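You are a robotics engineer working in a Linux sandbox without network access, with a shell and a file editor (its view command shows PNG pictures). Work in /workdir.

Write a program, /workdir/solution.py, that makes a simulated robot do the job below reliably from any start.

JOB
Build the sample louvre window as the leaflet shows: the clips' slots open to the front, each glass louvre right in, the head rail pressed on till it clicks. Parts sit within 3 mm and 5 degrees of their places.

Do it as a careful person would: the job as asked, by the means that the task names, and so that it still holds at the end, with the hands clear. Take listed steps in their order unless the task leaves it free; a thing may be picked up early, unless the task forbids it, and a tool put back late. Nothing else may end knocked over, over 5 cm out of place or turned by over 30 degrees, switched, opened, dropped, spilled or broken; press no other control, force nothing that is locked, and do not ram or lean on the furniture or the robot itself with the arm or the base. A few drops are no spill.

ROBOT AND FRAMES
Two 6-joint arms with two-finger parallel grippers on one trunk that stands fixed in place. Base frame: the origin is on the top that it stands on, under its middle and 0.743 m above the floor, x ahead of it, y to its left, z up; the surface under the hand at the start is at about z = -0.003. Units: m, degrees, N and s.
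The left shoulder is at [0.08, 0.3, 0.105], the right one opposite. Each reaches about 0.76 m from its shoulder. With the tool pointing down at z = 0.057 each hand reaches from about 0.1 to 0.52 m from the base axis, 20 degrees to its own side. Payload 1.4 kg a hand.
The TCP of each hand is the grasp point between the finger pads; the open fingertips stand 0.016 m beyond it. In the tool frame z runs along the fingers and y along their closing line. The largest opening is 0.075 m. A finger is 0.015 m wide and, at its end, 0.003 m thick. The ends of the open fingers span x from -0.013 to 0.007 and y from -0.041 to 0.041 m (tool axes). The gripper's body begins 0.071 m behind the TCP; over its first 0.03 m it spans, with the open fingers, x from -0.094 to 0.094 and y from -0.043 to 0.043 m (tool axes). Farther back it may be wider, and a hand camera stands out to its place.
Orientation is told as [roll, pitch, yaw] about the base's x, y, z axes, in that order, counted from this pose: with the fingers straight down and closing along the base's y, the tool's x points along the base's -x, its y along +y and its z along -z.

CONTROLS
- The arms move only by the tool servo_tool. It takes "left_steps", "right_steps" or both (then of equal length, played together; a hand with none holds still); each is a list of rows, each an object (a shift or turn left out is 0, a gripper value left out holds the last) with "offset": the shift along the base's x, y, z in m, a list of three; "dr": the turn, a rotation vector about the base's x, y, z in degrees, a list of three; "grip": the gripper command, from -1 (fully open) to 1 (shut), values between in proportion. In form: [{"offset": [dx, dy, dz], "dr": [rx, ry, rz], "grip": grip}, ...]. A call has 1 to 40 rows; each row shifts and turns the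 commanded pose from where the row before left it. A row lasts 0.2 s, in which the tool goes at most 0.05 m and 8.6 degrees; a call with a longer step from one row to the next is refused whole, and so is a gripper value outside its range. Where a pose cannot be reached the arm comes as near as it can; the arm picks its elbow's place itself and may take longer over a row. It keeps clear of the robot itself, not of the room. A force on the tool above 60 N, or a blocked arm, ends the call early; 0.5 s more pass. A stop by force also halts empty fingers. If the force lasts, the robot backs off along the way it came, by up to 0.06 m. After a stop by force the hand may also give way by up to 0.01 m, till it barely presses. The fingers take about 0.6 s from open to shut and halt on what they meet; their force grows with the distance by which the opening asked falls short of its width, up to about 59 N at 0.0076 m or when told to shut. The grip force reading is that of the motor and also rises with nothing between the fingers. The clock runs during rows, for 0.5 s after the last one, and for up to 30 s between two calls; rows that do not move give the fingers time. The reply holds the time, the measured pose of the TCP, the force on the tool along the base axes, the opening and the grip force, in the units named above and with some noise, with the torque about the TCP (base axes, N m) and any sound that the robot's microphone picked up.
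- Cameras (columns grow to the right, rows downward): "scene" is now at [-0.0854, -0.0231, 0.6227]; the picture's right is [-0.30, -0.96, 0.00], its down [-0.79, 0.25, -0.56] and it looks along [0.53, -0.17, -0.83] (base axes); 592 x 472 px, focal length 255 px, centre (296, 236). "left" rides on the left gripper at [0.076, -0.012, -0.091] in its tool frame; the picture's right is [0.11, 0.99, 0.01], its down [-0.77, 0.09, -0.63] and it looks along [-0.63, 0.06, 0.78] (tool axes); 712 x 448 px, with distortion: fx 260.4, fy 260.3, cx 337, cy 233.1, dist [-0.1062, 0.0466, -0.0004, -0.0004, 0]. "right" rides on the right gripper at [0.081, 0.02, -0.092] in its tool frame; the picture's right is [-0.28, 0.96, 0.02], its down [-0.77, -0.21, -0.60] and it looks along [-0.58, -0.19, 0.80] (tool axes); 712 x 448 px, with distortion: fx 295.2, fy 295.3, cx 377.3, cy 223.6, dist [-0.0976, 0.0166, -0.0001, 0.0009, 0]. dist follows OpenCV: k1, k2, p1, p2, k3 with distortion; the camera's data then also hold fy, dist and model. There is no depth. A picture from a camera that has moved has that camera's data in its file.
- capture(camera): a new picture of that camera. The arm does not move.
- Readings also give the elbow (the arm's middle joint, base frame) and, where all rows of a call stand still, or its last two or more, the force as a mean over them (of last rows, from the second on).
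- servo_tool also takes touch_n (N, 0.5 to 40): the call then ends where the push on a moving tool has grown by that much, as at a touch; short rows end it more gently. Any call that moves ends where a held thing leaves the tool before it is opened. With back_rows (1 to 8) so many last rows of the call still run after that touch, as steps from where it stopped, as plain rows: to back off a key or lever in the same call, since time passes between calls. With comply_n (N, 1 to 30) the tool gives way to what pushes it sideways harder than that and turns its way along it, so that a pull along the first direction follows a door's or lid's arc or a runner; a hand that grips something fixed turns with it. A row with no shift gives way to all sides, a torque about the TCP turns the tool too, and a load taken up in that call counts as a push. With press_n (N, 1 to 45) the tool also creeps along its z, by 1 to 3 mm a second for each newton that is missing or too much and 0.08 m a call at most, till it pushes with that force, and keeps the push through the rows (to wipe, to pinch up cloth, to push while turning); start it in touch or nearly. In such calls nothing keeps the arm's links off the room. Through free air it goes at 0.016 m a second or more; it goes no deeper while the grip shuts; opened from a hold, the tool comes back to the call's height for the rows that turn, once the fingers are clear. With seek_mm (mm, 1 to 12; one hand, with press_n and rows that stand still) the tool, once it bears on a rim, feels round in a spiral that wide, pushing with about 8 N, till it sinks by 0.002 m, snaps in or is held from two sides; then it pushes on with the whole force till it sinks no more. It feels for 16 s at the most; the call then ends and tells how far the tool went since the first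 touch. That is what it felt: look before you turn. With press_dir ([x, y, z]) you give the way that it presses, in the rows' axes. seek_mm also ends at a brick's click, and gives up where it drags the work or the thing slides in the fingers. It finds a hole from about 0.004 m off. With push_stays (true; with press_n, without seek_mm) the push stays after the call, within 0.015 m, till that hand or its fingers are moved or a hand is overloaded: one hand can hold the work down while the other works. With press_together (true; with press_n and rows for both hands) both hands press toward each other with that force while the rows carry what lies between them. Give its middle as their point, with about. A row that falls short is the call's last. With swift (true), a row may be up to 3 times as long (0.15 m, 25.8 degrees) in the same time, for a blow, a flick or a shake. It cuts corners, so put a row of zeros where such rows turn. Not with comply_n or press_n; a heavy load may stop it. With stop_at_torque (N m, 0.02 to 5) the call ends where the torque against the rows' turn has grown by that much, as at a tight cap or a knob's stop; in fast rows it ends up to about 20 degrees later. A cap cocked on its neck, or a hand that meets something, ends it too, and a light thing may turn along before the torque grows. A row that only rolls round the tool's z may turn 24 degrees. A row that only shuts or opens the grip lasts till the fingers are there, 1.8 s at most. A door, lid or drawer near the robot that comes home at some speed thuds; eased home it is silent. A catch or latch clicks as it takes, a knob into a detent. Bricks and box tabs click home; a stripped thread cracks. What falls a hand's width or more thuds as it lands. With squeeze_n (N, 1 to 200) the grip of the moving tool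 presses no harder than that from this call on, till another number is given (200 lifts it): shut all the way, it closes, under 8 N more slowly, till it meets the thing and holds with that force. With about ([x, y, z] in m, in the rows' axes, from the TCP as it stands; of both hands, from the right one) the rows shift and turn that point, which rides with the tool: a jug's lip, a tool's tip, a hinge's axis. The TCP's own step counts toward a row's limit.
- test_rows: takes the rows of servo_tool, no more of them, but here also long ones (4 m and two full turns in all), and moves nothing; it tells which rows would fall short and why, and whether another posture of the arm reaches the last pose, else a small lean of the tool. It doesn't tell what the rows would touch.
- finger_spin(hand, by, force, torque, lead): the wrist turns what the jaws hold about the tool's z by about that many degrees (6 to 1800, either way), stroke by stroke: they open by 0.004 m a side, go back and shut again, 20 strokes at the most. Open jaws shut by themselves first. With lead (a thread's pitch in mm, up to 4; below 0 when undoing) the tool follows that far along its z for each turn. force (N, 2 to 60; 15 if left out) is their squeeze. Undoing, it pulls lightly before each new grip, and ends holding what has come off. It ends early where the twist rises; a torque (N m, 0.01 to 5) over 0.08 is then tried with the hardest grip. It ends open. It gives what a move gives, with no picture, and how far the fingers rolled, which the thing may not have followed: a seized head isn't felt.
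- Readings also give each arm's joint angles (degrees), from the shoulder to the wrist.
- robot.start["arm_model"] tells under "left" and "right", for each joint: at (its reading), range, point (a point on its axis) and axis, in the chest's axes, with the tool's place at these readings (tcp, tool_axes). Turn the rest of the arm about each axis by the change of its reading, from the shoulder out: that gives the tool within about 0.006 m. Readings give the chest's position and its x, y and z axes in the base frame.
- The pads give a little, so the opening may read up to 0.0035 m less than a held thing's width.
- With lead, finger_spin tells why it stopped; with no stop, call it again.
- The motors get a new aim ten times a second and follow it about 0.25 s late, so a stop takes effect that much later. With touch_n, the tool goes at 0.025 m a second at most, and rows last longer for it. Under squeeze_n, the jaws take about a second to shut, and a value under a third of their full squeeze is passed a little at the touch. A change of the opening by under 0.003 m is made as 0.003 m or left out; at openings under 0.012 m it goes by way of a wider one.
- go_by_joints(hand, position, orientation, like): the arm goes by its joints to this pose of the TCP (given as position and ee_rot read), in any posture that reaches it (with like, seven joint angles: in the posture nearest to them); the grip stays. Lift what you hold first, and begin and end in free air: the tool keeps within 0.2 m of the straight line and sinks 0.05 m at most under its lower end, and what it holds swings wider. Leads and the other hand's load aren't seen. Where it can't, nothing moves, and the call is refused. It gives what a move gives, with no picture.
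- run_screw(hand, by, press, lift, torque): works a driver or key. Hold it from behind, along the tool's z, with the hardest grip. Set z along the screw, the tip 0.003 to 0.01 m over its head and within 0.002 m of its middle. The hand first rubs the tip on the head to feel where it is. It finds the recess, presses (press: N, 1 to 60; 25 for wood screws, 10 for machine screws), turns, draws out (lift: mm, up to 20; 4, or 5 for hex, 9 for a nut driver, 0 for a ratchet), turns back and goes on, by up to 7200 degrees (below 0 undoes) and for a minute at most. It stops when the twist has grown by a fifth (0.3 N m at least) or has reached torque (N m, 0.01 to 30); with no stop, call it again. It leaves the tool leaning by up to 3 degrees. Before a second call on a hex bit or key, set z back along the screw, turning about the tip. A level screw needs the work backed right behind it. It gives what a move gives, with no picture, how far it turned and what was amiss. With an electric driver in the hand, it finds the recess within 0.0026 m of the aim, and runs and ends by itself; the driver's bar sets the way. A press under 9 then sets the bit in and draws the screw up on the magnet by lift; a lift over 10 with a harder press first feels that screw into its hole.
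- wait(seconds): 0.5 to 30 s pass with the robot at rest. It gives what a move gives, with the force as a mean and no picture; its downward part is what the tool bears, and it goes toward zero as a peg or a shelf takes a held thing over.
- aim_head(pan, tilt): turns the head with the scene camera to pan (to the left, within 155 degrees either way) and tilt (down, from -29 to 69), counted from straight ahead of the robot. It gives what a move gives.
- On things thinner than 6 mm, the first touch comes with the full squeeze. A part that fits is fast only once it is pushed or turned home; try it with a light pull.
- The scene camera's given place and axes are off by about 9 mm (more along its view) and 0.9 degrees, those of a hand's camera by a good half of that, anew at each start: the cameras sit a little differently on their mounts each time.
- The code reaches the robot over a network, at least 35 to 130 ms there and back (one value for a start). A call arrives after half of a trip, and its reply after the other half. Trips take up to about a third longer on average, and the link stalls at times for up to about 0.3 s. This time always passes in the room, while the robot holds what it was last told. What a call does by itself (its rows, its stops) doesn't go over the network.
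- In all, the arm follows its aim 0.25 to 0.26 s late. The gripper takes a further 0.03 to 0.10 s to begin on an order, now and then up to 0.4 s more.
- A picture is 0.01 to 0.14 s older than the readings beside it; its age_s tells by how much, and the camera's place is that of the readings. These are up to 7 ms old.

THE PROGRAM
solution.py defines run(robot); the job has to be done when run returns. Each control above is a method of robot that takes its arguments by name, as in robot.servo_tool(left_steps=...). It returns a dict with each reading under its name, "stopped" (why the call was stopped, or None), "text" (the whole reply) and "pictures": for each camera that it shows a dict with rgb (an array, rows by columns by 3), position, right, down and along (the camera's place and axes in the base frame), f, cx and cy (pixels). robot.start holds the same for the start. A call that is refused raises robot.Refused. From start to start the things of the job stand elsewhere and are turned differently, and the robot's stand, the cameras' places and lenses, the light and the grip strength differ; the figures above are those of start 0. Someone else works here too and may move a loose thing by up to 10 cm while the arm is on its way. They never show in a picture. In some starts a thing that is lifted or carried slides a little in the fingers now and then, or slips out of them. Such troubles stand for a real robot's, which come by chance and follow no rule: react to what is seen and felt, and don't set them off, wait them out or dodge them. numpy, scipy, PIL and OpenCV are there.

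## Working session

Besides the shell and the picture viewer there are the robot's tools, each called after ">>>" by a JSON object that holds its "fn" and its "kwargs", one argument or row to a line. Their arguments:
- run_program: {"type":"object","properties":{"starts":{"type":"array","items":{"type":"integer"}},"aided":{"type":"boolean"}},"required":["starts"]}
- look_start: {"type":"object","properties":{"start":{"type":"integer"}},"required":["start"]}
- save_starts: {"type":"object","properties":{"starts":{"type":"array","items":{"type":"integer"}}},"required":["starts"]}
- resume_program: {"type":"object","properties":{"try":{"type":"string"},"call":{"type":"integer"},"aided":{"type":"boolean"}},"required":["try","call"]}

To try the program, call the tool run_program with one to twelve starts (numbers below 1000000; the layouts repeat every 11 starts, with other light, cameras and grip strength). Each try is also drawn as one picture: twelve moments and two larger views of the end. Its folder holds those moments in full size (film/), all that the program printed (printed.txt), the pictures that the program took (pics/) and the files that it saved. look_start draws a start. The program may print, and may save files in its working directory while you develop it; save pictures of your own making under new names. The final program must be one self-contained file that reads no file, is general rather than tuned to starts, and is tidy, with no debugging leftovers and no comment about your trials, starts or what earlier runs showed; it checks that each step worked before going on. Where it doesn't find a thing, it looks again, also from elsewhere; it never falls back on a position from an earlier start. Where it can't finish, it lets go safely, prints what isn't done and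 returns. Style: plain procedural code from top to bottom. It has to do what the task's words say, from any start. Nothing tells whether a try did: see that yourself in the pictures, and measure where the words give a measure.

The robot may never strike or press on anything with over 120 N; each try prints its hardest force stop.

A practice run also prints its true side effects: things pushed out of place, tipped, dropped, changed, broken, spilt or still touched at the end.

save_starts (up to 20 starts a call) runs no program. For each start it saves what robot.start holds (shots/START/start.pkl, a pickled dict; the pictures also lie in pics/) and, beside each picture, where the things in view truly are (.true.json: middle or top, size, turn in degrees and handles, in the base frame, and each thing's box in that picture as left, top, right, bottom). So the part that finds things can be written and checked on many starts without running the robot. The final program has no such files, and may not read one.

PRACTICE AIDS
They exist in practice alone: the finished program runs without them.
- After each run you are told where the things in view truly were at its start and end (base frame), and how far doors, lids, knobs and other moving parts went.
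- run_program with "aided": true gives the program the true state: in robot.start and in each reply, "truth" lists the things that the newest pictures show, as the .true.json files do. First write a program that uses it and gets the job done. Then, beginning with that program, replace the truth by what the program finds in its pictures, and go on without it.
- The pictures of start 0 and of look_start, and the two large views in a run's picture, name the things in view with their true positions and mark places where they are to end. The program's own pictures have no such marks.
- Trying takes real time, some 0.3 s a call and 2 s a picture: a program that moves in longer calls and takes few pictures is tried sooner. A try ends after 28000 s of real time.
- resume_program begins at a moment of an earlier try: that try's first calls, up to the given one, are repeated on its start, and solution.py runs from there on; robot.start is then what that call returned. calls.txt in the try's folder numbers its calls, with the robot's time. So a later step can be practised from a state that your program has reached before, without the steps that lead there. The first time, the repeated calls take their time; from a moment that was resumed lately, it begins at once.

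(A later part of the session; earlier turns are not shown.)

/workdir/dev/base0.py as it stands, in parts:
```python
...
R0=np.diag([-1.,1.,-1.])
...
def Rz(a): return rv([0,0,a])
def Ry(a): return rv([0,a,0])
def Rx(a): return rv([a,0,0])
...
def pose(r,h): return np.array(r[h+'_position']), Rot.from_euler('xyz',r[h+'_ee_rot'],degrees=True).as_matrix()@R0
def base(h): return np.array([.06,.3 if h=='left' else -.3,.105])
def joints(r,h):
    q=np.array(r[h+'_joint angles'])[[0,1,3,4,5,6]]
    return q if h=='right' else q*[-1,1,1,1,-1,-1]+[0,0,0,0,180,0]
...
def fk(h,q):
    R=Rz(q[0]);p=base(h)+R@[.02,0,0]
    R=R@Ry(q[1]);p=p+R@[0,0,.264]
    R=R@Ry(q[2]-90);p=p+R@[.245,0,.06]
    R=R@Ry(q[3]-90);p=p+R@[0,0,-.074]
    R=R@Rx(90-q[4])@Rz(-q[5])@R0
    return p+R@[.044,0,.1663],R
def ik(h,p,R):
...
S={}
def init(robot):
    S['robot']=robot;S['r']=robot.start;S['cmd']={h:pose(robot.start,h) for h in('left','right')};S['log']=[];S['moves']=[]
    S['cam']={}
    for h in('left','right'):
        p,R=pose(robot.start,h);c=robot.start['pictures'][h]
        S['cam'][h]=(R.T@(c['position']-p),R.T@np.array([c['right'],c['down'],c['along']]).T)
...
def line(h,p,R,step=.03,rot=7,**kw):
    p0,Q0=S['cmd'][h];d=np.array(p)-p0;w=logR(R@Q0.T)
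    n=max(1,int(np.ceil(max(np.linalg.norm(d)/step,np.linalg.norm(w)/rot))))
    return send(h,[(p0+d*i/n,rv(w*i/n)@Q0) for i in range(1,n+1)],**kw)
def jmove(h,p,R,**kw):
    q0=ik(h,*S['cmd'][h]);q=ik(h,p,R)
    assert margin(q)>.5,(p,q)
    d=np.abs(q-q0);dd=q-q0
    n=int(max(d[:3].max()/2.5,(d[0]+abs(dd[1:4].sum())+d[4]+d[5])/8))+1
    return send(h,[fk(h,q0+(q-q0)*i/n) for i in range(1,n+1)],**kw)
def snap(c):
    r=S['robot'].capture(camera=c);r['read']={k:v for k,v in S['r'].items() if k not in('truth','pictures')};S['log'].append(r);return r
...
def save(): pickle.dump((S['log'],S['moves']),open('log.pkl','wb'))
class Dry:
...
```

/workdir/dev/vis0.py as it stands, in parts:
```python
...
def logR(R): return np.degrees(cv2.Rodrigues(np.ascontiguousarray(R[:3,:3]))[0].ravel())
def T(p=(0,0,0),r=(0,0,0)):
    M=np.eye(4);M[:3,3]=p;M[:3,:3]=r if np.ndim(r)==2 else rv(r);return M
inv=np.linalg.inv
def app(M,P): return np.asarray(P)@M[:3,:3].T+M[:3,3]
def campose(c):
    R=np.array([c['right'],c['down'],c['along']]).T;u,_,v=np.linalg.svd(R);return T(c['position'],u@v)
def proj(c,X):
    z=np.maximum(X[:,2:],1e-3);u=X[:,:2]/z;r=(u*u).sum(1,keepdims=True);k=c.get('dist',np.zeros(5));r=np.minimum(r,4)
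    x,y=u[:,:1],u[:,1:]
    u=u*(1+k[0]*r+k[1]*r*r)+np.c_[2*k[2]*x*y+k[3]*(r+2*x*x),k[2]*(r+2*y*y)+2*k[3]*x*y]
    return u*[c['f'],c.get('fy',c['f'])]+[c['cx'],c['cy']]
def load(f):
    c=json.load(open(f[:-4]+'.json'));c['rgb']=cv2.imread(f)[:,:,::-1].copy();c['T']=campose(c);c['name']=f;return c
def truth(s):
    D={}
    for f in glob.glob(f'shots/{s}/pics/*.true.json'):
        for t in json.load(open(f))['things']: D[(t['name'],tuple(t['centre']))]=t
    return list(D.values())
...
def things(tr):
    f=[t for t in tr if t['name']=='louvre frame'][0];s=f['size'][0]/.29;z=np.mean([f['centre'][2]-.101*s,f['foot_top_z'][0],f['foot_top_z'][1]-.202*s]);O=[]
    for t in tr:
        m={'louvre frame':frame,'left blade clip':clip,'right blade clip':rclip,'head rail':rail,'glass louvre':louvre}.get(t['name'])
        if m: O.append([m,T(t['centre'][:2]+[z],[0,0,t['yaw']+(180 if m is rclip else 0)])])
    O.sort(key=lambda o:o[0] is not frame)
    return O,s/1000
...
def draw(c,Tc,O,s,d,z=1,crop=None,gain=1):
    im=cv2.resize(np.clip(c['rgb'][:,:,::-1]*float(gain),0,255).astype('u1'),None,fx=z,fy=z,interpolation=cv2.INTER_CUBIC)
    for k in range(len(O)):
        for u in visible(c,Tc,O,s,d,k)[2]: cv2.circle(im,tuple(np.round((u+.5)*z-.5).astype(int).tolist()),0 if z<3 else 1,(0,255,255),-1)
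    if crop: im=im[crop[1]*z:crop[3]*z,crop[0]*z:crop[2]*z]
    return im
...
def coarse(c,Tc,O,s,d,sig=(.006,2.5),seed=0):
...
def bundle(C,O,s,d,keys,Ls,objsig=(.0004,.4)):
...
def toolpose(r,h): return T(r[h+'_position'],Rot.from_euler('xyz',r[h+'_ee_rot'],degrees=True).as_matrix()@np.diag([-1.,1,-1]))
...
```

View /workdir/dev/a.png

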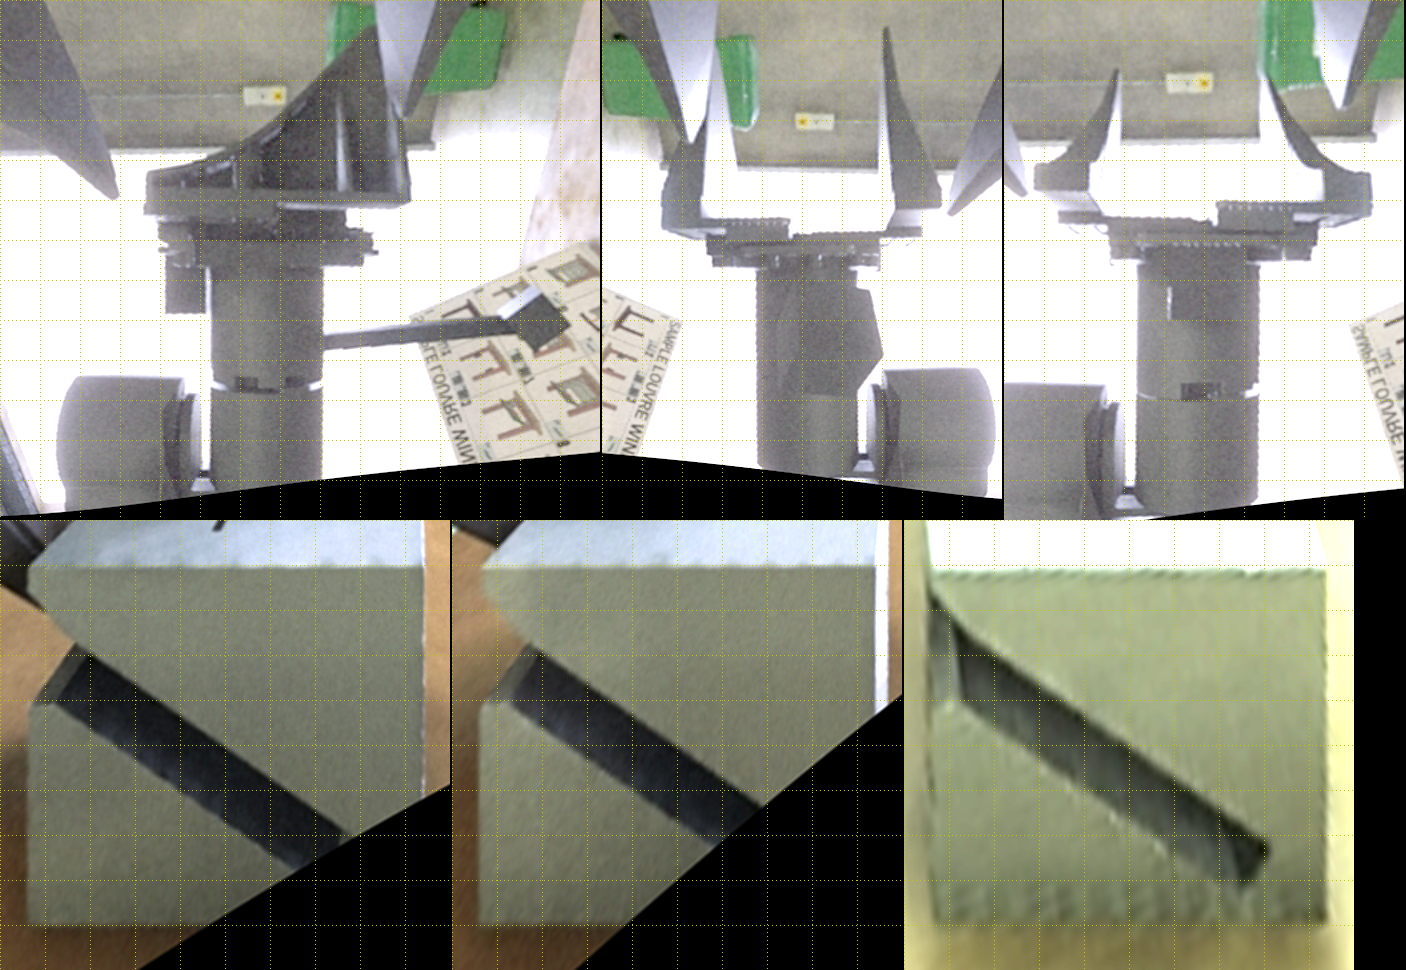

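```bash
cd /workdir
cat > dev/m4.py <<'E'
exec(open('dev/base0.py').read())
exec(open('dev/vis0.py').read())
C,O,s,D=pickle.load(open('dev/m1.pkl','rb'))
def grav(q):
    a=np.radians(q);p2=a[1];p3=a[1]+a[2]-np.pi/2;p4=p3+a[3]-np.pi/2
    t4=-.13*np.sin(p4)*1.0+.02*np.cos(p4);x3=.245*np.cos(p3)+.06*np.sin(p3);t3=t4+x3*2;t2=t3+.264*np.sin(p2)*3.2
    return np.array([0,t2,t3,t4,0,0])*9.8
for h in('right','left'):
  cs=[c for c in C if c['h']==h]
  for useg in(0,1):
    def f(x):
        r=[]
        for c in cs:
            t=toolpose(c['read'],h);q=ik(h,t[:3,3],t[:3,:3]);M=inv(t)@c['T']
            E=inv(c['Tt'])@T(*fk(h,q+x[:6]+useg*grav(q)*np.r_[0,x[12:15],0,0]))@M@T(x[6:9]/1e3,x[9:12])
            r.append(np.r_[E[:3,3]*1e3,logR(E)*5])
        return np.r_[np.ravel(r),x[:6]/2,x[6:9]/3,x[9:12]/.3,x[12:]/.3]
    o=least_squares(f,np.zeros(15),loss='soft_l1');print(h,o.x.round(2));r=o.fun[:6*len(cs)].reshape(-1,6)/[1,1,1,5,5,5];print(' rms',np.sqrt((r**2).mean(0)))
E
python3 dev/m4.py; cut -c1-150 runs/005_start3/out.txt | tail -9
```

```text
right [ 0.55 -0.59  0.92 -0.93  1.92  2.96  1.67  1.27  7.78 -0.22  0.39  0.27  0.    0.    0.  ]
 rms [0.858 1.512 0.824 0.351 0.225 0.18 ]
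right [ 0.52 -1.21  0.71 -0.94  1.87  2.99  2.01  1.44  7.83 -0.36  0.34  0.24  0.06  0.06  0.03]
 rms [0.731 0.985 0.51  0.373 0.223 0.166]
left [-0.17 -0.44  0.64 -0.79  0.03 -2.34  5.96 -4.7   5.55 -0.25  0.74  0.12  0.    0.    0.  ]
 rms [0.961 1.703 0.527 0.246 0.243 0.191]
left [-0.18 -1.5   0.64 -1.2  -0.16 -2.47  6.56 -2.78  6.01 -0.27  0.49  0.1   0.1   0.13  0.  ]
 rms [0.892 0.817 0.727 0.09  0.232 0.199]
l [0.421 0.035 0.469] err [ 0.4  2.3 -0.2] [-0.  -0.2  0.3] dq [ 0.4 -0.4  0.7 -0.3  0.1  0.2] F [-1.9, 0.8, -1.2]  
r [ 0.524 -0.028  0.436] err [-0.7  0.8  1.9] [-0.1 -0.3  0. ] dq [ 0.2  0.  -0.3  0.1  0.2 -0.2] F [3.7, 1.9, 4.9]  
r [ 0.518 -0.017  0.467] err [ 0.5  0.5 -1.5] [-0.5 -0.1 -0.1] dq [ 0.1  0.1  0.1 -0.2  0.1 -0.5] F [-0.1, -0.4, -1.4]  
r [ 0.558 -0.095  0.467] err [ 0.4 -0.1 -0.8] [0.3 0.3 0.1] dq [-0.1  0.  -0.   0.1 -0.2  0.4] F [2.0, 1.5, 3.2]  
r [ 0.558 -0.095  0.467] err [ 0.5  0.  -0.8] [-0.   0.2  0.1] dq [-0.1  0.1 -0.   0.1 -0.2  0.1] F [-0.5, 0.6, -0.8]  
r [ 0.558 -0.095  0.467] err [ 0.5  0.  -0.8] [-0.   0.2  0.1] dq [-0.1  0.1 -0.   0.1 -0.2  0.1] F [-0.4, 0.4, -1.7]  
r [ 0.558 -0.095  0.467] err [ 0.5  0.  -0.8] [-0.   0.2  0.1] dq [-0.1  0.1 -0.   0.1 -0.2  0.1] F [-0.6, -0.6, -1.6]  
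r [ 0.538 -0.056  0.423] err [ 0.7 -0.5  0.5] [-0.5 -0.4  0.2] dq [-0.1  0.1 -0.1 -0.1 -0.3 -0.6] F [-3.9, -1.7, -3.9]  
l [0.483 0.006 0.461] err [-1.1  2.4  1.1] [ 0.3  0.1 -0.2] dq [ 0.3  0.3 -1.4  1.8  0.5  0.6] F [-3.5, 1.5, -3.9]  
```

```bash
cd /workdir; cat > dev/t1.py <<'E'
def run(robot):
    import sys;sys.stdout=open('out.txt','w')
    init(robot)
    h='right'
    jmove(h,[.38,-.3,.3],Ry(-50)@R0)
    R=Rz(73)@Ry(-35)@R0;p=np.array([.44,.02,.26])
    t=time.time()
    jmove(h,p,R);snap(h)
    for i in range(4): line(h,p,R)
    line(h,p,R,hold=20);snap(h)
    for ax in range(3):
        for k in (1,2,3,4,5,4,3,2,1,0,-1,-2,-3,-4,-5,-4,-3,-2,-1,0):
            line(h,p+np.eye(3)[ax]*k*.001,R)
            if k%5==0 or k in(2,-2): snap(h)
    print('time',time.time()-t)
    save()
E
cat dev/base0.py dev/t1.py > solution.py; python3 -c "
from solution import *
run(Dry(8))" 2>&1| cut -c1-150
```

```text
Traceback (most recent call last):
  File "<string>", line 3, in <module>
    run(Dry(8))
    ~~~^^^^^^^^
  File "/workdir/solution.py", line 97, in run
    jmove(h,p,R);snap(h)
    ~~~~~^^^^^^^
  File "/workdir/solution.py", line 64, in jmove
    assert margin(q)>.5,(p,q)
           ^^^^^^^^^^^^
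AssertionError: (array([0.44, 0.02, 0.26]), None)
```

>>> {"fn": "run_program", "kwargs": {
  "starts": [8]
}}

```text
start 8: the program crashed; ended at 4 s after 1 calls; force stops 0; side effects: none; picture: runs/006_start8/film.png
truly, at the start (base frame, m): louvre frame middle [0.423, -0.032, 0.093], turned -107.0 degrees; left blade clip middle [0.493, -0.299, 0.016], turned 116.0 degrees; right blade clip middle [0.112, -0.078, 0.016], turned 112.0 degrees; glass louvre middle [0.257, 0.225, 0.038], turned 126.0 degrees; left blade clip middle [0.336, 0.094, 0.016], turned -19.0 degrees; right blade clip middle [0.575, -0.398, 0.016], turned -39.0 degrees; glass louvre middle [0.228, 0.204, 0.038], turned 126.0 degrees; left blade clip middle [0.129, 0.109, 0.016], turned -28.0 degrees; right blade clip middle [0.176, -0.123, 0.016], turned -159.0 degrees; glass louvre middle [0.198, 0.183, 0.038], turned 126.0 degrees; left blade clip middle [0.612, -0.275, 0.016], turned 152.0 degrees; right blade clip middle [0.523, -0.243, 0.016], turned -29.0 degrees; glass louvre middle [0.169, 0.162, 0.038], turned 126.0 degrees; head rail middle [0.712, -0.199, 0.009], turned 121.0 degrees; blade stand middle [0.213, 0.194, 0.009], turned 126.0 degrees; leaflet middle [0.449, -0.53, 0.122], turned 142.0 degrees
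truly, at the end (base frame, m): louvre frame middle [0.423, -0.032, 0.093], turned -107.0 degrees; left blade clip middle [0.493, -0.299, 0.016], turned 116.0 degrees; right blade clip middle [0.112, -0.078, 0.016], turned 112.0 degrees; glass louvre middle [0.257, 0.225, 0.038], turned 126.0 degrees; left blade clip middle [0.336, 0.094, 0.016], turned -19.0 degrees; right blade clip middle [0.575, -0.398, 0.016], turned -39.0 degrees; glass louvre middle [0.228, 0.204, 0.038], turned 126.0 degrees; left blade clip middle [0.129, 0.109, 0.016], turned -28.0 degrees; right blade clip middle [0.176, -0.123, 0.016], turned -159.0 degrees; glass louvre middle [0.198, 0.183, 0.038], turned 126.0 degrees; left blade clip middle [0.612, -0.275, 0.016], turned 152.0 degrees; right blade clip middle [0.523, -0.243, 0.016], turned -29.0 degrees; glass louvre middle [0.169, 0.162, 0.038], turned 126.0 degrees; head rail middle [0.712, -0.199, 0.009], turned 121.0 degrees; blade stand middle [0.213, 0.194, 0.009], turned 126.0 degrees; leaflet middle [0.449, -0.53, 0.122], turned 142.0 degrees
Traceback (most recent call last):
  File "solution.py", line 97, in run
    jmove(h,p,R);snap(h)
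    ~~~~~^^^^^^^
  File "solution.py", line 64, in jmove
    assert margin(q)>.5,(p,q)
           ^^^^^^^^^^^^
AssertionError: (array([0.44, 0.02, 0.26]), None)
```

```bash
cd /workdir; tail -1 runs/006_start8/out.txt; cat > dev/m5.py <<'E'
exec(open('dev/base0.py').read())
exec(open('dev/vis0.py').read())
import io,contextlib
log,mv=pickle.load(open('runs/006_start8/log.pkl','rb'))
h='right';q0=ik(h,mv[1][1],mv[1][2]);p0=mv[1][1]
O,s=things(truth(8));O=O[:1]
byt={r['read']['time_s']:r for r in log};Tt=None
np.set_printoptions(formatter={'float':lambda v:f'{v:5.2f}'})
for _,p,R,r in mv[1:]:
    a,Q=pose(r,h);q=ik(h,a,Q);o=''
    if r['time_s'] in byt:
        c=byt[r['time_s']]['pictures'][h];c['T']=campose(c)
        if Tt is None: Tt=min([coarse(c,c['T'],O,s,D,seed=k) for k in range(4)],key=lambda a:a[1])[0];E0=Tt@inv(c['T']);first=1
        c['Tt']=E0@c['T']
        with contextlib.redirect_stdout(io.StringIO()):bundle([c],O,s,D,[],[4,3,2],objsig=(1e-6,1e-3))
        if first:E0=c['Tt']@inv(c['T']);first=0;cv2.imwrite('dev/a.png',draw(c,c['Tt'],O,s,D)[::-1,::-1])
        E=inv(E0)@c['Tt']@inv(c['T']);j=app(O[0][1],np.array([-113,0,202])*s);o=f"{(app(E,j)-j)*1e3}"
    if o or r['time_s']<12: print(r['time_s'],((p-p0)*1e3).round().astype(int),(a-p0)*1e3,'dq',q-ik(h,p,R),o)
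E
python3 dev/m5.py
```

```text
r [ 0.38 -0.3   0.3 ] err [ 0.1  1.  -1.5] [0.1 0.8 0.2] dq [ 0.1  0.6 -0.5  0.7 -0.1  0.1] F [4.4, 0.3, 4.9]  Traceback (most recent call last):
  File "/workdir/dev/m5.py", line 4, in <module>
    log,mv=pickle.load(open('runs/006_start8/log.pkl','rb'))
                       ~~~~^^^^^^^^^^^^^^^^^^^^^^^^^^^^^^^^
FileNotFoundError: [Errno 2] No such file or directory: 'runs/006_start8/log.pkl'
```

```bash
cd /workdir; sed -i 's/R=Rz(73)@Ry(-35)@R0;p=np.array(\[.44,.02,.26\])/p,R=fk(h,[30,15,60,80,90,-65])/' dev/t1.py; sed -i 's/006_start8/007_start8/' dev/m5.py
cat dev/base0.py dev/t1.py > solution.py; python3 -c "
from solution import *
run(Dry(8))" 2>&1| cut -c1-150; sed -n 2p out.txt | cut -c1-30
```

```text
r [ 0.421 -0.137  0.256] err [
```

>>> {"fn": "run_program", "kwargs": {
  "starts": [8],
  "aided": true
}}

```text
start 8: the program ran to its end; ended at 64 s after 93 calls; force stops 0; side effects: none; picture: runs/007_start8/film.png
truly, at the start (base frame, m): louvre frame middle [0.423, -0.032, 0.093], turned -107.0 degrees; left blade clip middle [0.493, -0.299, 0.016], turned 116.0 degrees; right blade clip middle [0.112, -0.078, 0.016], turned 112.0 degrees; glass louvre middle [0.257, 0.225, 0.038], turned 126.0 degrees; left blade clip middle [0.336, 0.094, 0.016], turned -19.0 degrees; right blade clip middle [0.575, -0.398, 0.016], turned -39.0 degrees; glass louvre middle [0.228, 0.204, 0.038], turned 126.0 degrees; left blade clip middle [0.129, 0.109, 0.016], turned -28.0 degrees; right blade clip middle [0.176, -0.123, 0.016], turned -159.0 degrees; glass louvre middle [0.198, 0.183, 0.038], turned 126.0 degrees; left blade clip middle [0.612, -0.275, 0.016], turned 152.0 degrees; right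 blade clip middle [0.523, -0.243, 0.016], turned -29.0 degrees; glass louvre middle [0.169, 0.162, 0.038], turned 126.0 degrees; head rail middle [0.712, -0.199, 0.009], turned 121.0 degrees; blade stand middle [0.213, 0.194, 0.009], turned 126.0 degrees; leaflet middle [0.449, -0.53, 0.122], turned 142.0 degrees
truly, at the end (base frame, m): louvre frame middle [0.423, -0.032, 0.093], turned -107.0 degrees; left blade clip middle [0.493, -0.299, 0.016], turned 116.0 degrees; right blade clip middle [0.112, -0.078, 0.016], turned 112.0 degrees; glass louvre middle [0.257, 0.225, 0.038], turned 126.0 degrees; left blade clip middle [0.336, 0.094, 0.016], turned -19.0 degrees; right blade clip middle [0.575, -0.398, 0.016], turned -39.0 degrees; glass louvre middle [0.228, 0.204, 0.038], turned 126.0 degrees; left blade clip middle [0.129, 0.109, 0.016], turned -28.0 degrees; right blade clip middle [0.176, -0.123, 0.016], turned -159.0 degrees; glass louvre middle [0.198, 0.183, 0.038], turned 126.0 degrees; left blade clip middle [0.612, -0.275, 0.016], turned 152.0 degrees; right blade clip middle [0.523, -0.243, 0.016], turned -29.0 degrees; glass louvre middle [0.169, 0.162, 0.038], turned 126.0 degrees; head rail middle [0.712, -0.199, 0.009], turned 121.0 degrees; blade stand middle [0.213, 0.194, 0.009], turned 126.0 degrees; leaflet middle [0.449, -0.53, 0.122], turned 142.0 degrees
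```

```bash
cd /workdir; tail -1 runs/007_start8/out.txt; python3 dev/m5.py
```

```text
time 44.40819692611694
7.8 [0 0 0] [-0.89 -0.64  0.07] dq [ 0.03 -0.60  0.88 -0.62  0.17  0.55] [-0.00 -0.00 -0.00]
8.6 [0 0 0] [-0.99 -0.64  0.07] dq [-0.01 -0.66  0.95 -0.68  0.07  0.56] 
9.4 [0 0 0] [-0.99 -0.64  0.07] dq [-0.01 -0.66  0.95 -0.68  0.07  0.56] 
10.1 [0 0 0] [-0.99 -0.64  0.07] dq [-0.01 -0.66  0.95 -0.68  0.07  0.56] 
10.9 [0 0 0] [-0.99 -0.64  0.07] dq [-0.01 -0.66  0.95 -0.68  0.07  0.56] 
15.7 [0 0 0] [-0.99 -0.64  0.07] dq [-0.01 -0.66  0.95 -0.68  0.07  0.56] [ 0.07 -0.11 -0.22]
17.3 [2 0 0] [ 0.71 -0.14 -0.23] dq [ 0.10 -0.58  0.89 -0.57  0.11  0.52] [-0.76  0.67 -0.22]
19.7 [5 0 0] [ 4.01  0.56  0.77] dq [ 0.20 -0.52  0.66 -0.57  0.20  0.52] [-1.37  1.42 -0.36]
22.1 [2 0 0] [ 2.71  0.96 -1.03] dq [ 0.10  0.18  0.02 -0.20  0.11  0.27] [-0.70  0.38 -0.31]
23.6 [0 0 0] [ 1.51  0.46 -2.03] dq [-0.02  0.31  0.07 -0.25  0.10  0.12] [-0.68  0.56 -0.76]
25.3 [-2  0  0] [-1.29  0.86 -0.63] dq [ 0.05  0.32 -0.30  0.08  0.00  0.13] [-0.02 -0.27 -0.29]
27.6 [-5  0  0] [-4.29  0.26 -1.33] dq [-0.04  0.40 -0.30  0.22 -0.04  0.02] [-0.46 -0.11 -0.91]
30.1 [-2  0  0] [-2.79  0.36  0.07] dq [ 0.10 -0.25  0.34 -0.22  0.03  0.22] [-1.09  0.70 -0.12]
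31.7 [0 0 0] [-0.99  1.06  0.77] dq [ 0.25 -0.35  0.37 -0.33  0.13  0.26] [-1.29  1.21 -0.10]
33.3 [0 2 0] [ 1.11  2.36  0.97] dq [-0.05  0.18 -0.41  0.02 -0.04 -0.01] [-0.98  0.66 -0.37]
35.7 [0 5 0] [ 0.41  3.96  1.27] dq [-0.19 -0.12 -0.09 -0.00 -0.10 -0.14] [-0.16 -0.28 -0.21]
38.1 [0 2 0] [ 0.61  3.86  1.27] dq [ 0.18  0.29 -0.64  0.09  0.02  0.33] [-1.19  0.71 -0.13]
39.7 [0 0 0] [ 0.51  2.16 -1.03] dq [ 0.29  0.57 -0.56  0.22  0.19  0.40] [-1.76  1.85 -0.51]
41.3 [ 0 -2  0] [-0.09  0.26 -1.23] dq [ 0.34  0.52 -0.49  0.29  0.17  0.45] [-2.03  1.63 -0.47]
43.7 [ 0 -5  0] [ 0.21 -3.64 -1.73] dq [ 0.29  0.49 -0.31  0.21  0.36  0.41] [-2.17  1.78 -0.93]
46.1 [ 0 -2  0] [ 0.01 -2.64 -0.53] dq [-0.01  0.08 -0.01  0.10  0.19  0.09] [-1.00  0.87 -0.58]
47.7 [0 0 0] [ 0.81 -0.94  1.37] dq [-0.16  0.06 -0.35  0.12  0.04 -0.06] [-0.34 -0.05 -0.55]
49.3 [0 0 2] [ 1.21 -0.94  2.47] dq [-0.17 -0.10  0.13 -0.30  0.08 -0.07] [-0.27  0.14 -0.34]
51.7 [0 0 5] [ 0.21 -0.44  6.07] dq [-0.03 -0.05 -0.13  0.01  0.09  0.06] [-0.53 -0.21 -0.41]
54.1 [0 0 2] [ 0.51 -1.74  0.37] dq [-0.24  0.27 -0.09  0.27  0.05  0.06] [-1.22  1.06 -0.65]
55.8 [0 0 0] [ 0.51 -0.24 -0.63] dq [-0.03  0.46 -0.57  0.46  0.09  0.07] [-0.31  0.31 -0.92]
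57.4 [ 0  0 -2] [ 0.71  0.06 -2.73] dq [-0.01  0.53 -0.63  0.45  0.10  0.10] [-0.32  0.04 -0.64]
59.7 [ 0  0 -5] [-0.19 -0.24 -5.83] dq [ 0.01  0.38 -0.44  0.51  0.07  0.11] [-0.19  0.34 -0.98]
62.1 [ 0  0 -2] [ 0.01 -0.34 -4.03] dq [-0.01 -0.13  0.64 -0.38  0.11  0.13] [-0.46  0.30 -0.46]
63.7 [0 0 0] [ 0.51  0.26  0.87] dq [ 0.02 -0.08 -0.00 -0.22  0.08  0.14] [-0.29 -0.15 -0.36]
```

```bash
cd /workdir
cat > dev/t1.py <<'E'
def run(robot):
    import sys;sys.stdout=open('out.txt','w')
    init(robot)
    h='right'
    for (x,y,yaw,H) in ((.367,-.327,3,.07),(.395,-.431,3,.16)):
        R=Rz(yaw)@Ry(-5)@R0
        line(h,[x-.004,y,.1],R)
        line(h,[x-.004,y,.025],R)
        line(h,[x-.004,y,.025],R,grip=1);print(S['r']['right_width'],S['r']['right_gripper_force'])
        line(h,[x-.004,y,.025+H],Rz(yaw)@Ry(-5 if H<.1 else -9)@R0)
        line(h,*S['cmd'][h],grip=-1);print(S['r']['text'][-330:])
    line(h,[.3,-.36,.12],Ry(-10)@R0,grip=1)
    for z in(.03,.02,.01,0,-.01,-.02,-.03,.05):line(h,[.3,-.36,z],Ry(-10)@R0,hold=3)
    for z in(.05,.02,.01,0,-.01,-.02,-.03,.05):line(h,[.3,-.36,z],Rx(20)@Ry(-30)@R0,hold=3)
    r=line(h,[.3,-.36,.0],Rx(20)@Ry(-30)@R0,touch_n=3);print(r['text'][-400:])
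    line(h,[.3,-.36,.05],Ry(-10)@R0)
    line(h,[.3,-.36,.02],Ry(-10)@R0)
    r=line(h,[.3,-.36,.02],Ry(-10)@R0,press_n=40,press_dir=[0,0,-1],hold=20);print(r['text'][-400:])
    save()
E
cat dev/base0.py dev/t1.py > solution.py; python3 -c "
from solution import *
run(Dry(0))" 2>&1| cut -c1-150
```

```text
(no output)
```

>>> {"fn": "run_program", "kwargs": {
  "starts": [0],
  "aided": true
}}

```text
start 0: the program ran to its end; ended at 47 s after 31 calls; force stops 0; side effects: the hand isn't clear of lv right3; lv right3 was dropped, not set down; picture: runs/008_start0/film.png
truly, at the start (base frame, m): louvre frame middle [0.327, -0.169, 0.094], turned -153.0 degrees; left blade clip middle [0.518, -0.406, 0.016], turned -76.0 degrees; right blade clip middle [0.069, -0.081, 0.016], turned 124.0 degrees; glass louvre middle [0.33, 0.125, 0.038], turned 129.0 degrees; left blade clip middle [0.12, -0.133, 0.016], turned 130.0 degrees; right blade clip middle [0.395, -0.431, 0.016], turned -87.0 degrees; glass louvre middle [0.301, 0.102, 0.038], turned 129.0 degrees; left blade clip middle [0.107, 0.095, 0.016], turned -42.0 degrees; right blade clip middle [0.165, -0.047, 0.016], turned -6.0 degrees; glass louvre middle [0.273, 0.079, 0.038], turned 129.0 degrees; left blade clip middle [0.415, -0.51, 0.016], turned 135.0 degrees; right blade clip middle [0.367, -0.327, 0.016], turned 93.0 degrees; glass louvre middle [0.245, 0.056, 0.038], turned 129.0 degrees; head rail middle [0.605, -0.337, 0.009], turned 111.0 degrees; blade stand middle [0.287, 0.09, 0.009], turned 129.0 degrees; leaflet middle [0.264, -0.601, 0.129], turned 128.0 degrees
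truly, at the end (base frame, m): louvre frame middle [0.327, -0.169, 0.094], turned -153.0 degrees; left blade clip middle [0.518, -0.406, 0.016], turned -76.0 degrees; right blade clip middle [0.069, -0.081, 0.016], turned 124.0 degrees; glass louvre middle [0.33, 0.125, 0.038], turned 129.0 degrees; left blade clip middle [0.12, -0.133, 0.016], turned 130.0 degrees; right blade clip middle [0.386, -0.476, 0.015], turned 52.0 degrees; glass louvre middle [0.301, 0.102, 0.038], turned 129.0 degrees; left blade clip middle [0.107, 0.095, 0.016], turned -42.0 degrees; right blade clip middle [0.165, -0.047, 0.016], turned -6.0 degrees; glass louvre middle [0.273, 0.079, 0.038], turned 129.0 degrees; left blade clip middle [0.416, -0.511, 0.016], turned 133.0 degrees; right blade clip middle [0.361, -0.327, 0.016], turned 91.0 degrees; glass louvre middle [0.245, 0.056, 0.038], turned 129.0 degrees; head rail middle [0.605, -0.337, 0.009], turned 111.0 degrees; leaflet middle [0.264, -0.601, 0.129], turned 128.0 degrees; blade stand middle [0.287, 0.09, 0.009], turned 129.0 degrees
```

```bash
cd /workdir; grep -v "^chest\|^head\|elbow\|allow a turn" runs/008_start0/out.txt | cut -c1-220
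```

```text
r [ 0.363 -0.327  0.1  ] err [-2.5 -0.9  0.6] [-0.   0.3 -0.2] dq [-0.2 -0.2  0.2  0.3  0.  -0. ] F [-3.6, 0.3, -1.6]  
r [ 0.363 -0.327  0.025] err [ 0.6 -2.8  0.5] [-0.2 -0.2 -0.2] dq [-0.4  0.1 -0.1 -0.1  0.1 -0.2] F [1.9, 1.4, 0.7]  
r [ 0.363 -0.327  0.025] err [ 0.3 -3.  -1.5] [-0.2 -0.1 -0.1] dq [-0.4  0.1  0.3 -0.5  0.1 -0.2] F [0.9, 0.5, 2.0]  
0.032 58.7
r [ 0.363 -0.327  0.095] err [-1.9  0.8 -5.1] [-0.1  0.3 -0.2] dq [ 0.2 -0.   1.2 -0.9  0.1  0.4] F [-1.7, -0.5, -1.8]  
r [ 0.363 -0.327  0.095] err [-1.9  0.6 -5.3] [-0.1  0.3 -0.2] dq [ 0.2 -0.   1.3 -0.9  0.1  0.4] F [0.0, -0.5, -1.4]  
0.0748
right_gripper_force: 0.1
right_joint angles: [-4.2, 12.2, 0.0, 98.5, 64.7, 89.5, -7.0]
r [ 0.391 -0.431  0.1  ] err [1.2 2.  1. ] [-0.5 -0.1 -0.1] dq [ 0.6 -0.2 -0.  -0.2  0.4  0.6] F [-5.9, 2.9, -2.8]  
r [ 0.391 -0.431  0.025] err [0.3 1.  4.4] [-0.6 -0.3 -0.2] dq [ 0.4 -0.8  0.1  0.1  0.4  0.4] F [4.6, -1.4, 2.2]  
r [ 0.391 -0.431  0.025] err [0.1 1.5 3.2] [-0.3 -0.3 -0.2] dq [ 0.3 -0.6  0.1  0.1  0.2  0.5] F [1.8, 0.0, 1.0]  
0.032 58.3
r [ 0.391 -0.431  0.185] err [-1.5 -0.1 -0.9] [-0.3 -0.1 -0. ] dq [-0.  -0.7  1.2 -0.7  0.3  0.1] F [-5.2, 2.2, -5.1]  
r [ 0.391 -0.431  0.185] err [-1.4 -0.4 -0.7] [-0.1 -0.1 -0. ] dq [-0.1 -0.5  0.8 -0.4  0.1 -0.1] F [-2.3, 1.2, -1.1]  
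ipper_force: 0.1
right_joint angles: [-20.6, 22.3, 0.0, 63.0, 86.3, 86.5, -23.3]
heard: thud
r [ 0.3  -0.36  0.12] err [ 1.  -1.1  0.7] [0.1 0.1 0.1] dq [-0.2  0.5 -0.5  0.3 -0.1 -0.3] F [3.4, -2.9, 1.6]  
r [ 0.3  -0.36  0.03] err [ 3.9 -2.4  3.1] [ 0.  -0.3  0. ] dq [-0.4  0.5 -1.2  0.4 -0.2 -0.4] F [-0.9, 0.3, 0.4]  
r [ 0.3  -0.36  0.02] err [ 2.6 -2.5  2.4] [ 0.  -0.2  0.1] dq [-0.4  0.2 -0.8  0.4 -0.2 -0.5] F [0.8, 1.1, 0.8]  
r [ 0.3  -0.36  0.01] err [ 1.9 -1.7  3.2] [ 0.  -0.3  0.2] dq [-0.3 -0.1 -0.7  0.5 -0.2 -0.5] F [-0.4, 0.3, 1.1]  
r [ 0.3  -0.36  0.  ] err [ 2.  -1.7 12.5] [ 0.  -0.3  0.2] dq [-0.3 -1.2 -2.   2.9 -0.2 -0.5] F [-0.2, -0.2, 9.8]  
r [ 0.3  -0.36 -0.01] err [ 1.9 -1.7 22. ] [-0.1 -0.5  0.2] dq [-0.3 -2.5 -3.1  5.1 -0.1 -0.5] F [-0.5, 0.2, 19.2]  
r [ 0.3  -0.36 -0.02] err [ 1.1 -1.2 29.8] [-0.2 -0.6  0.3] dq [-0.1 -4.  -3.6  7.  -0.  -0.4] F [-2.4, 0.9, 27.2]  
r [ 0.3  -0.36 -0.03] err [-1.2 -1.3 37.5] [-0.1 -0.2  0.2] dq [-0.2 -5.4 -4.2  9.5 -0.  -0.4] F [-5.6, 1.8, 35.7]  
r [ 0.3  -0.36  0.05] err [-0.5  0.6 -2.4] [-0.1  0.2  0.1] dq [ 0.2  0.2  0.4 -0.5  0.2  0.1] F [-0.5, 0.0, -0.9]  
r [ 0.3  -0.36  0.05] err [ 0.  -0.6  0.1] [-0.1  0.1 -0.1] dq [-0.1  0.1 -0.2  0.1  0.1 -0.1] F [1.4, -0.3, 0.5]  
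r [ 0.3  -0.36  0.02] err [ 0.8 -3.1  2.6] [-0.3 -0.2 -0.1] dq [-0.5 -0.  -0.7  0.7  0.  -0.5] F [0.0, 0.2, 1.2]  
r [ 0.3  -0.36  0.01] err [-0.1 -2.3  3.7] [-0.2 -0.  -0. ] dq [-0.4 -0.4 -0.7  1.1 -0.1 -0.5] F [-1.0, -0.8, 4.3]  
r [ 0.3  -0.36  0.  ] err [ 0.  -1.7 13.3] [ 0.1 -0.2 -0.1] dq [-0.5 -1.8 -1.9  3.8 -0.4 -0.4] F [-4.7, -0.8, 13.2]  
r [ 0.3  -0.36 -0.01] err [-0.5 -1.9 22.3] [ 0.9 -0.4 -0.8] dq [-1.1 -3.3 -2.9  6.3 -1.1  0.1] F [-10.4, -3.9, 22.0]  
r [ 0.3  -0.36 -0.02] err [-1.  -1.4 29.9] [ 1.8 -0.2 -1.4] dq [-1.5 -4.6 -3.9  8.9 -1.6  0.5] F [-16.3, -5.2, 34.1]  
r [ 0.3  -0.36 -0.03] err [-2.8 -0.9 38.1] [ 3.3 -0.  -2.4] dq [-2.4 -6.1 -4.5 11.7 -2.7  0.9] F [-20.8, -8.3, 43.1]  
r [ 0.3  -0.36  0.05] err [-0.4  0.4  0.8] [ 0.7 -0.2 -0.2] dq [-0.5 -0.1  0.   0.1 -0.8 -0.1] F [-0.5, 0.0, -0.4]  
r [ 0.3  -0.36  0.  ] err [-1.  0. 49.] [ 0.3 -0.1 -0.1] dq [-0.4 -6.2 -7.3 13.6 -0.5 -0.2] F [1.4, -3.4, 0.1] stopped in row 1 (right hand): the force on the tool changed by as much as was asked; the commanded pose now 
stopped in row 1 (right hand): the force on the tool changed by as much as was asked; the commanded pose now lies on the row's line, as far along as the tool got
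r [ 0.3  -0.36  0.05] err [-0.6  0.3 -0.3] [-0.4 -0.2  0.1] dq [ 0.3 -0.4  0.5 -0.4  0.4 -0. ] F [-4.4, -0.2, -2.3]  
r [ 0.3  -0.36  0.02] err [ 0.4 -0.3  3.6] [-0.2  0.1  0.1] dq [ 0.1 -0.2 -0.7  0.9  0.2 -0. ] F [-2.1, 1.4, 0.3]  
r [ 0.3  -0.36  0.02] err [ -2.9   0.5 -12.9] [-0.2  0.5  0.2] dq [ 0.3  1.1  2.1 -2.9  0.4  0.1] F [-6.0, 2.1, 41.5]  
right_wrist_torque: [0.03, -0.02, 0.07]
right_width: 0.0
right_gripper_force: 44.9
right_joint angles: [-13.0, 1.0, 0.0, 130.5, 39.1, 88.1, -13.0]
```

```bash
cd /workdir
cat > dev/k3.py <<'E'
exec(open('dev/base0.py').read())
exec(open('dev/vis0.py').read())
def links(h,q):
    A=T(base(h),[0,0,q[0]]);B=A@T([.02,0,0],[0,q[1],0]);C=B@T([0,0,.264],[0,q[2]-90,0]);E=C@T([.245,0,.06],[0,q[3]-90,0])
    return [A,B,C,E,T(*fk(h,q))]
BALLS=[[(0,0,-60,45),(20,0,0,48)],
 [(0,0,z,38) for z in(45,90,135,180,220)]+[(0,0,264,48)],
 [(10,0,55,45),(55,0,60,42)]+[(x,0,60,32) for x in(100,135,170,205)]+[(245,0,60,42)],
 [(35,0,-5,32),(70,0,-30,32),(72,0,-74,38)],
 [(-44,0,z,30) for z in(-95,-125,-155,-180)]+[(88,16,-104,19)]]
ims=[]
for f,i in(('runs/005_start3/log.pkl',7),):
    log,mv=pickle.load(open(f,'rb'));prs=[(log[i]['pictures']['scene'],log[i]['read'])]
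d=pickle.load(open('shots/5/start.pkl','rb'));prs.append((d['pictures']['scene'],d))
log,mv=pickle.load(open('runs/004_start0/log.pkl','rb'));C,O,s,_=pickle.load(open('dev/m1.pkl','rb'))
prs+=[(C[10],C[10]['read']),(C[0],C[0]['read'])]
for c,r in prs:
    im=(255*(c['rgb'][:,:,::-1]/255)**.7).astype('u1');Tc=c.get('Tt',campose(c))
    def ball(P,rad):
        X=app(inv(Tc),P)
        if X[2]<.15:return
        n=X/np.linalg.norm(X);u=np.cross(n,[0,1,0]);u/=np.linalg.norm(u);v=np.cross(n,u);a=np.linspace(0,6.3,20)[:,None]
        cv2.polylines(im,[proj(c,X+rad*(np.cos(a)*u+np.sin(a)*v)).round().astype(int)],1,(0,255,255))
    for h in('left','right'):
        for L,bs in zip(links(h,joints(r,h)),BALLS):
            for b in bs: ball(app(L,np.array(b[:3])/1e3),b[3]/1e3)
    for z,rad in((0,.055),(.04,.055),(.1,.03),(.2,.025),(.3,.025),(.4,.025)):ball(np.array([0,0,z]),rad)
    ims.append(cv2.resize(im,(660,470)))
cv2.imwrite('dev/a.png',np.vstack([np.hstack(ims[:2]),np.hstack(ims[2:])[::-1,::-1]]))
E
python3 dev/k3.py
```

```text
(no output)
```

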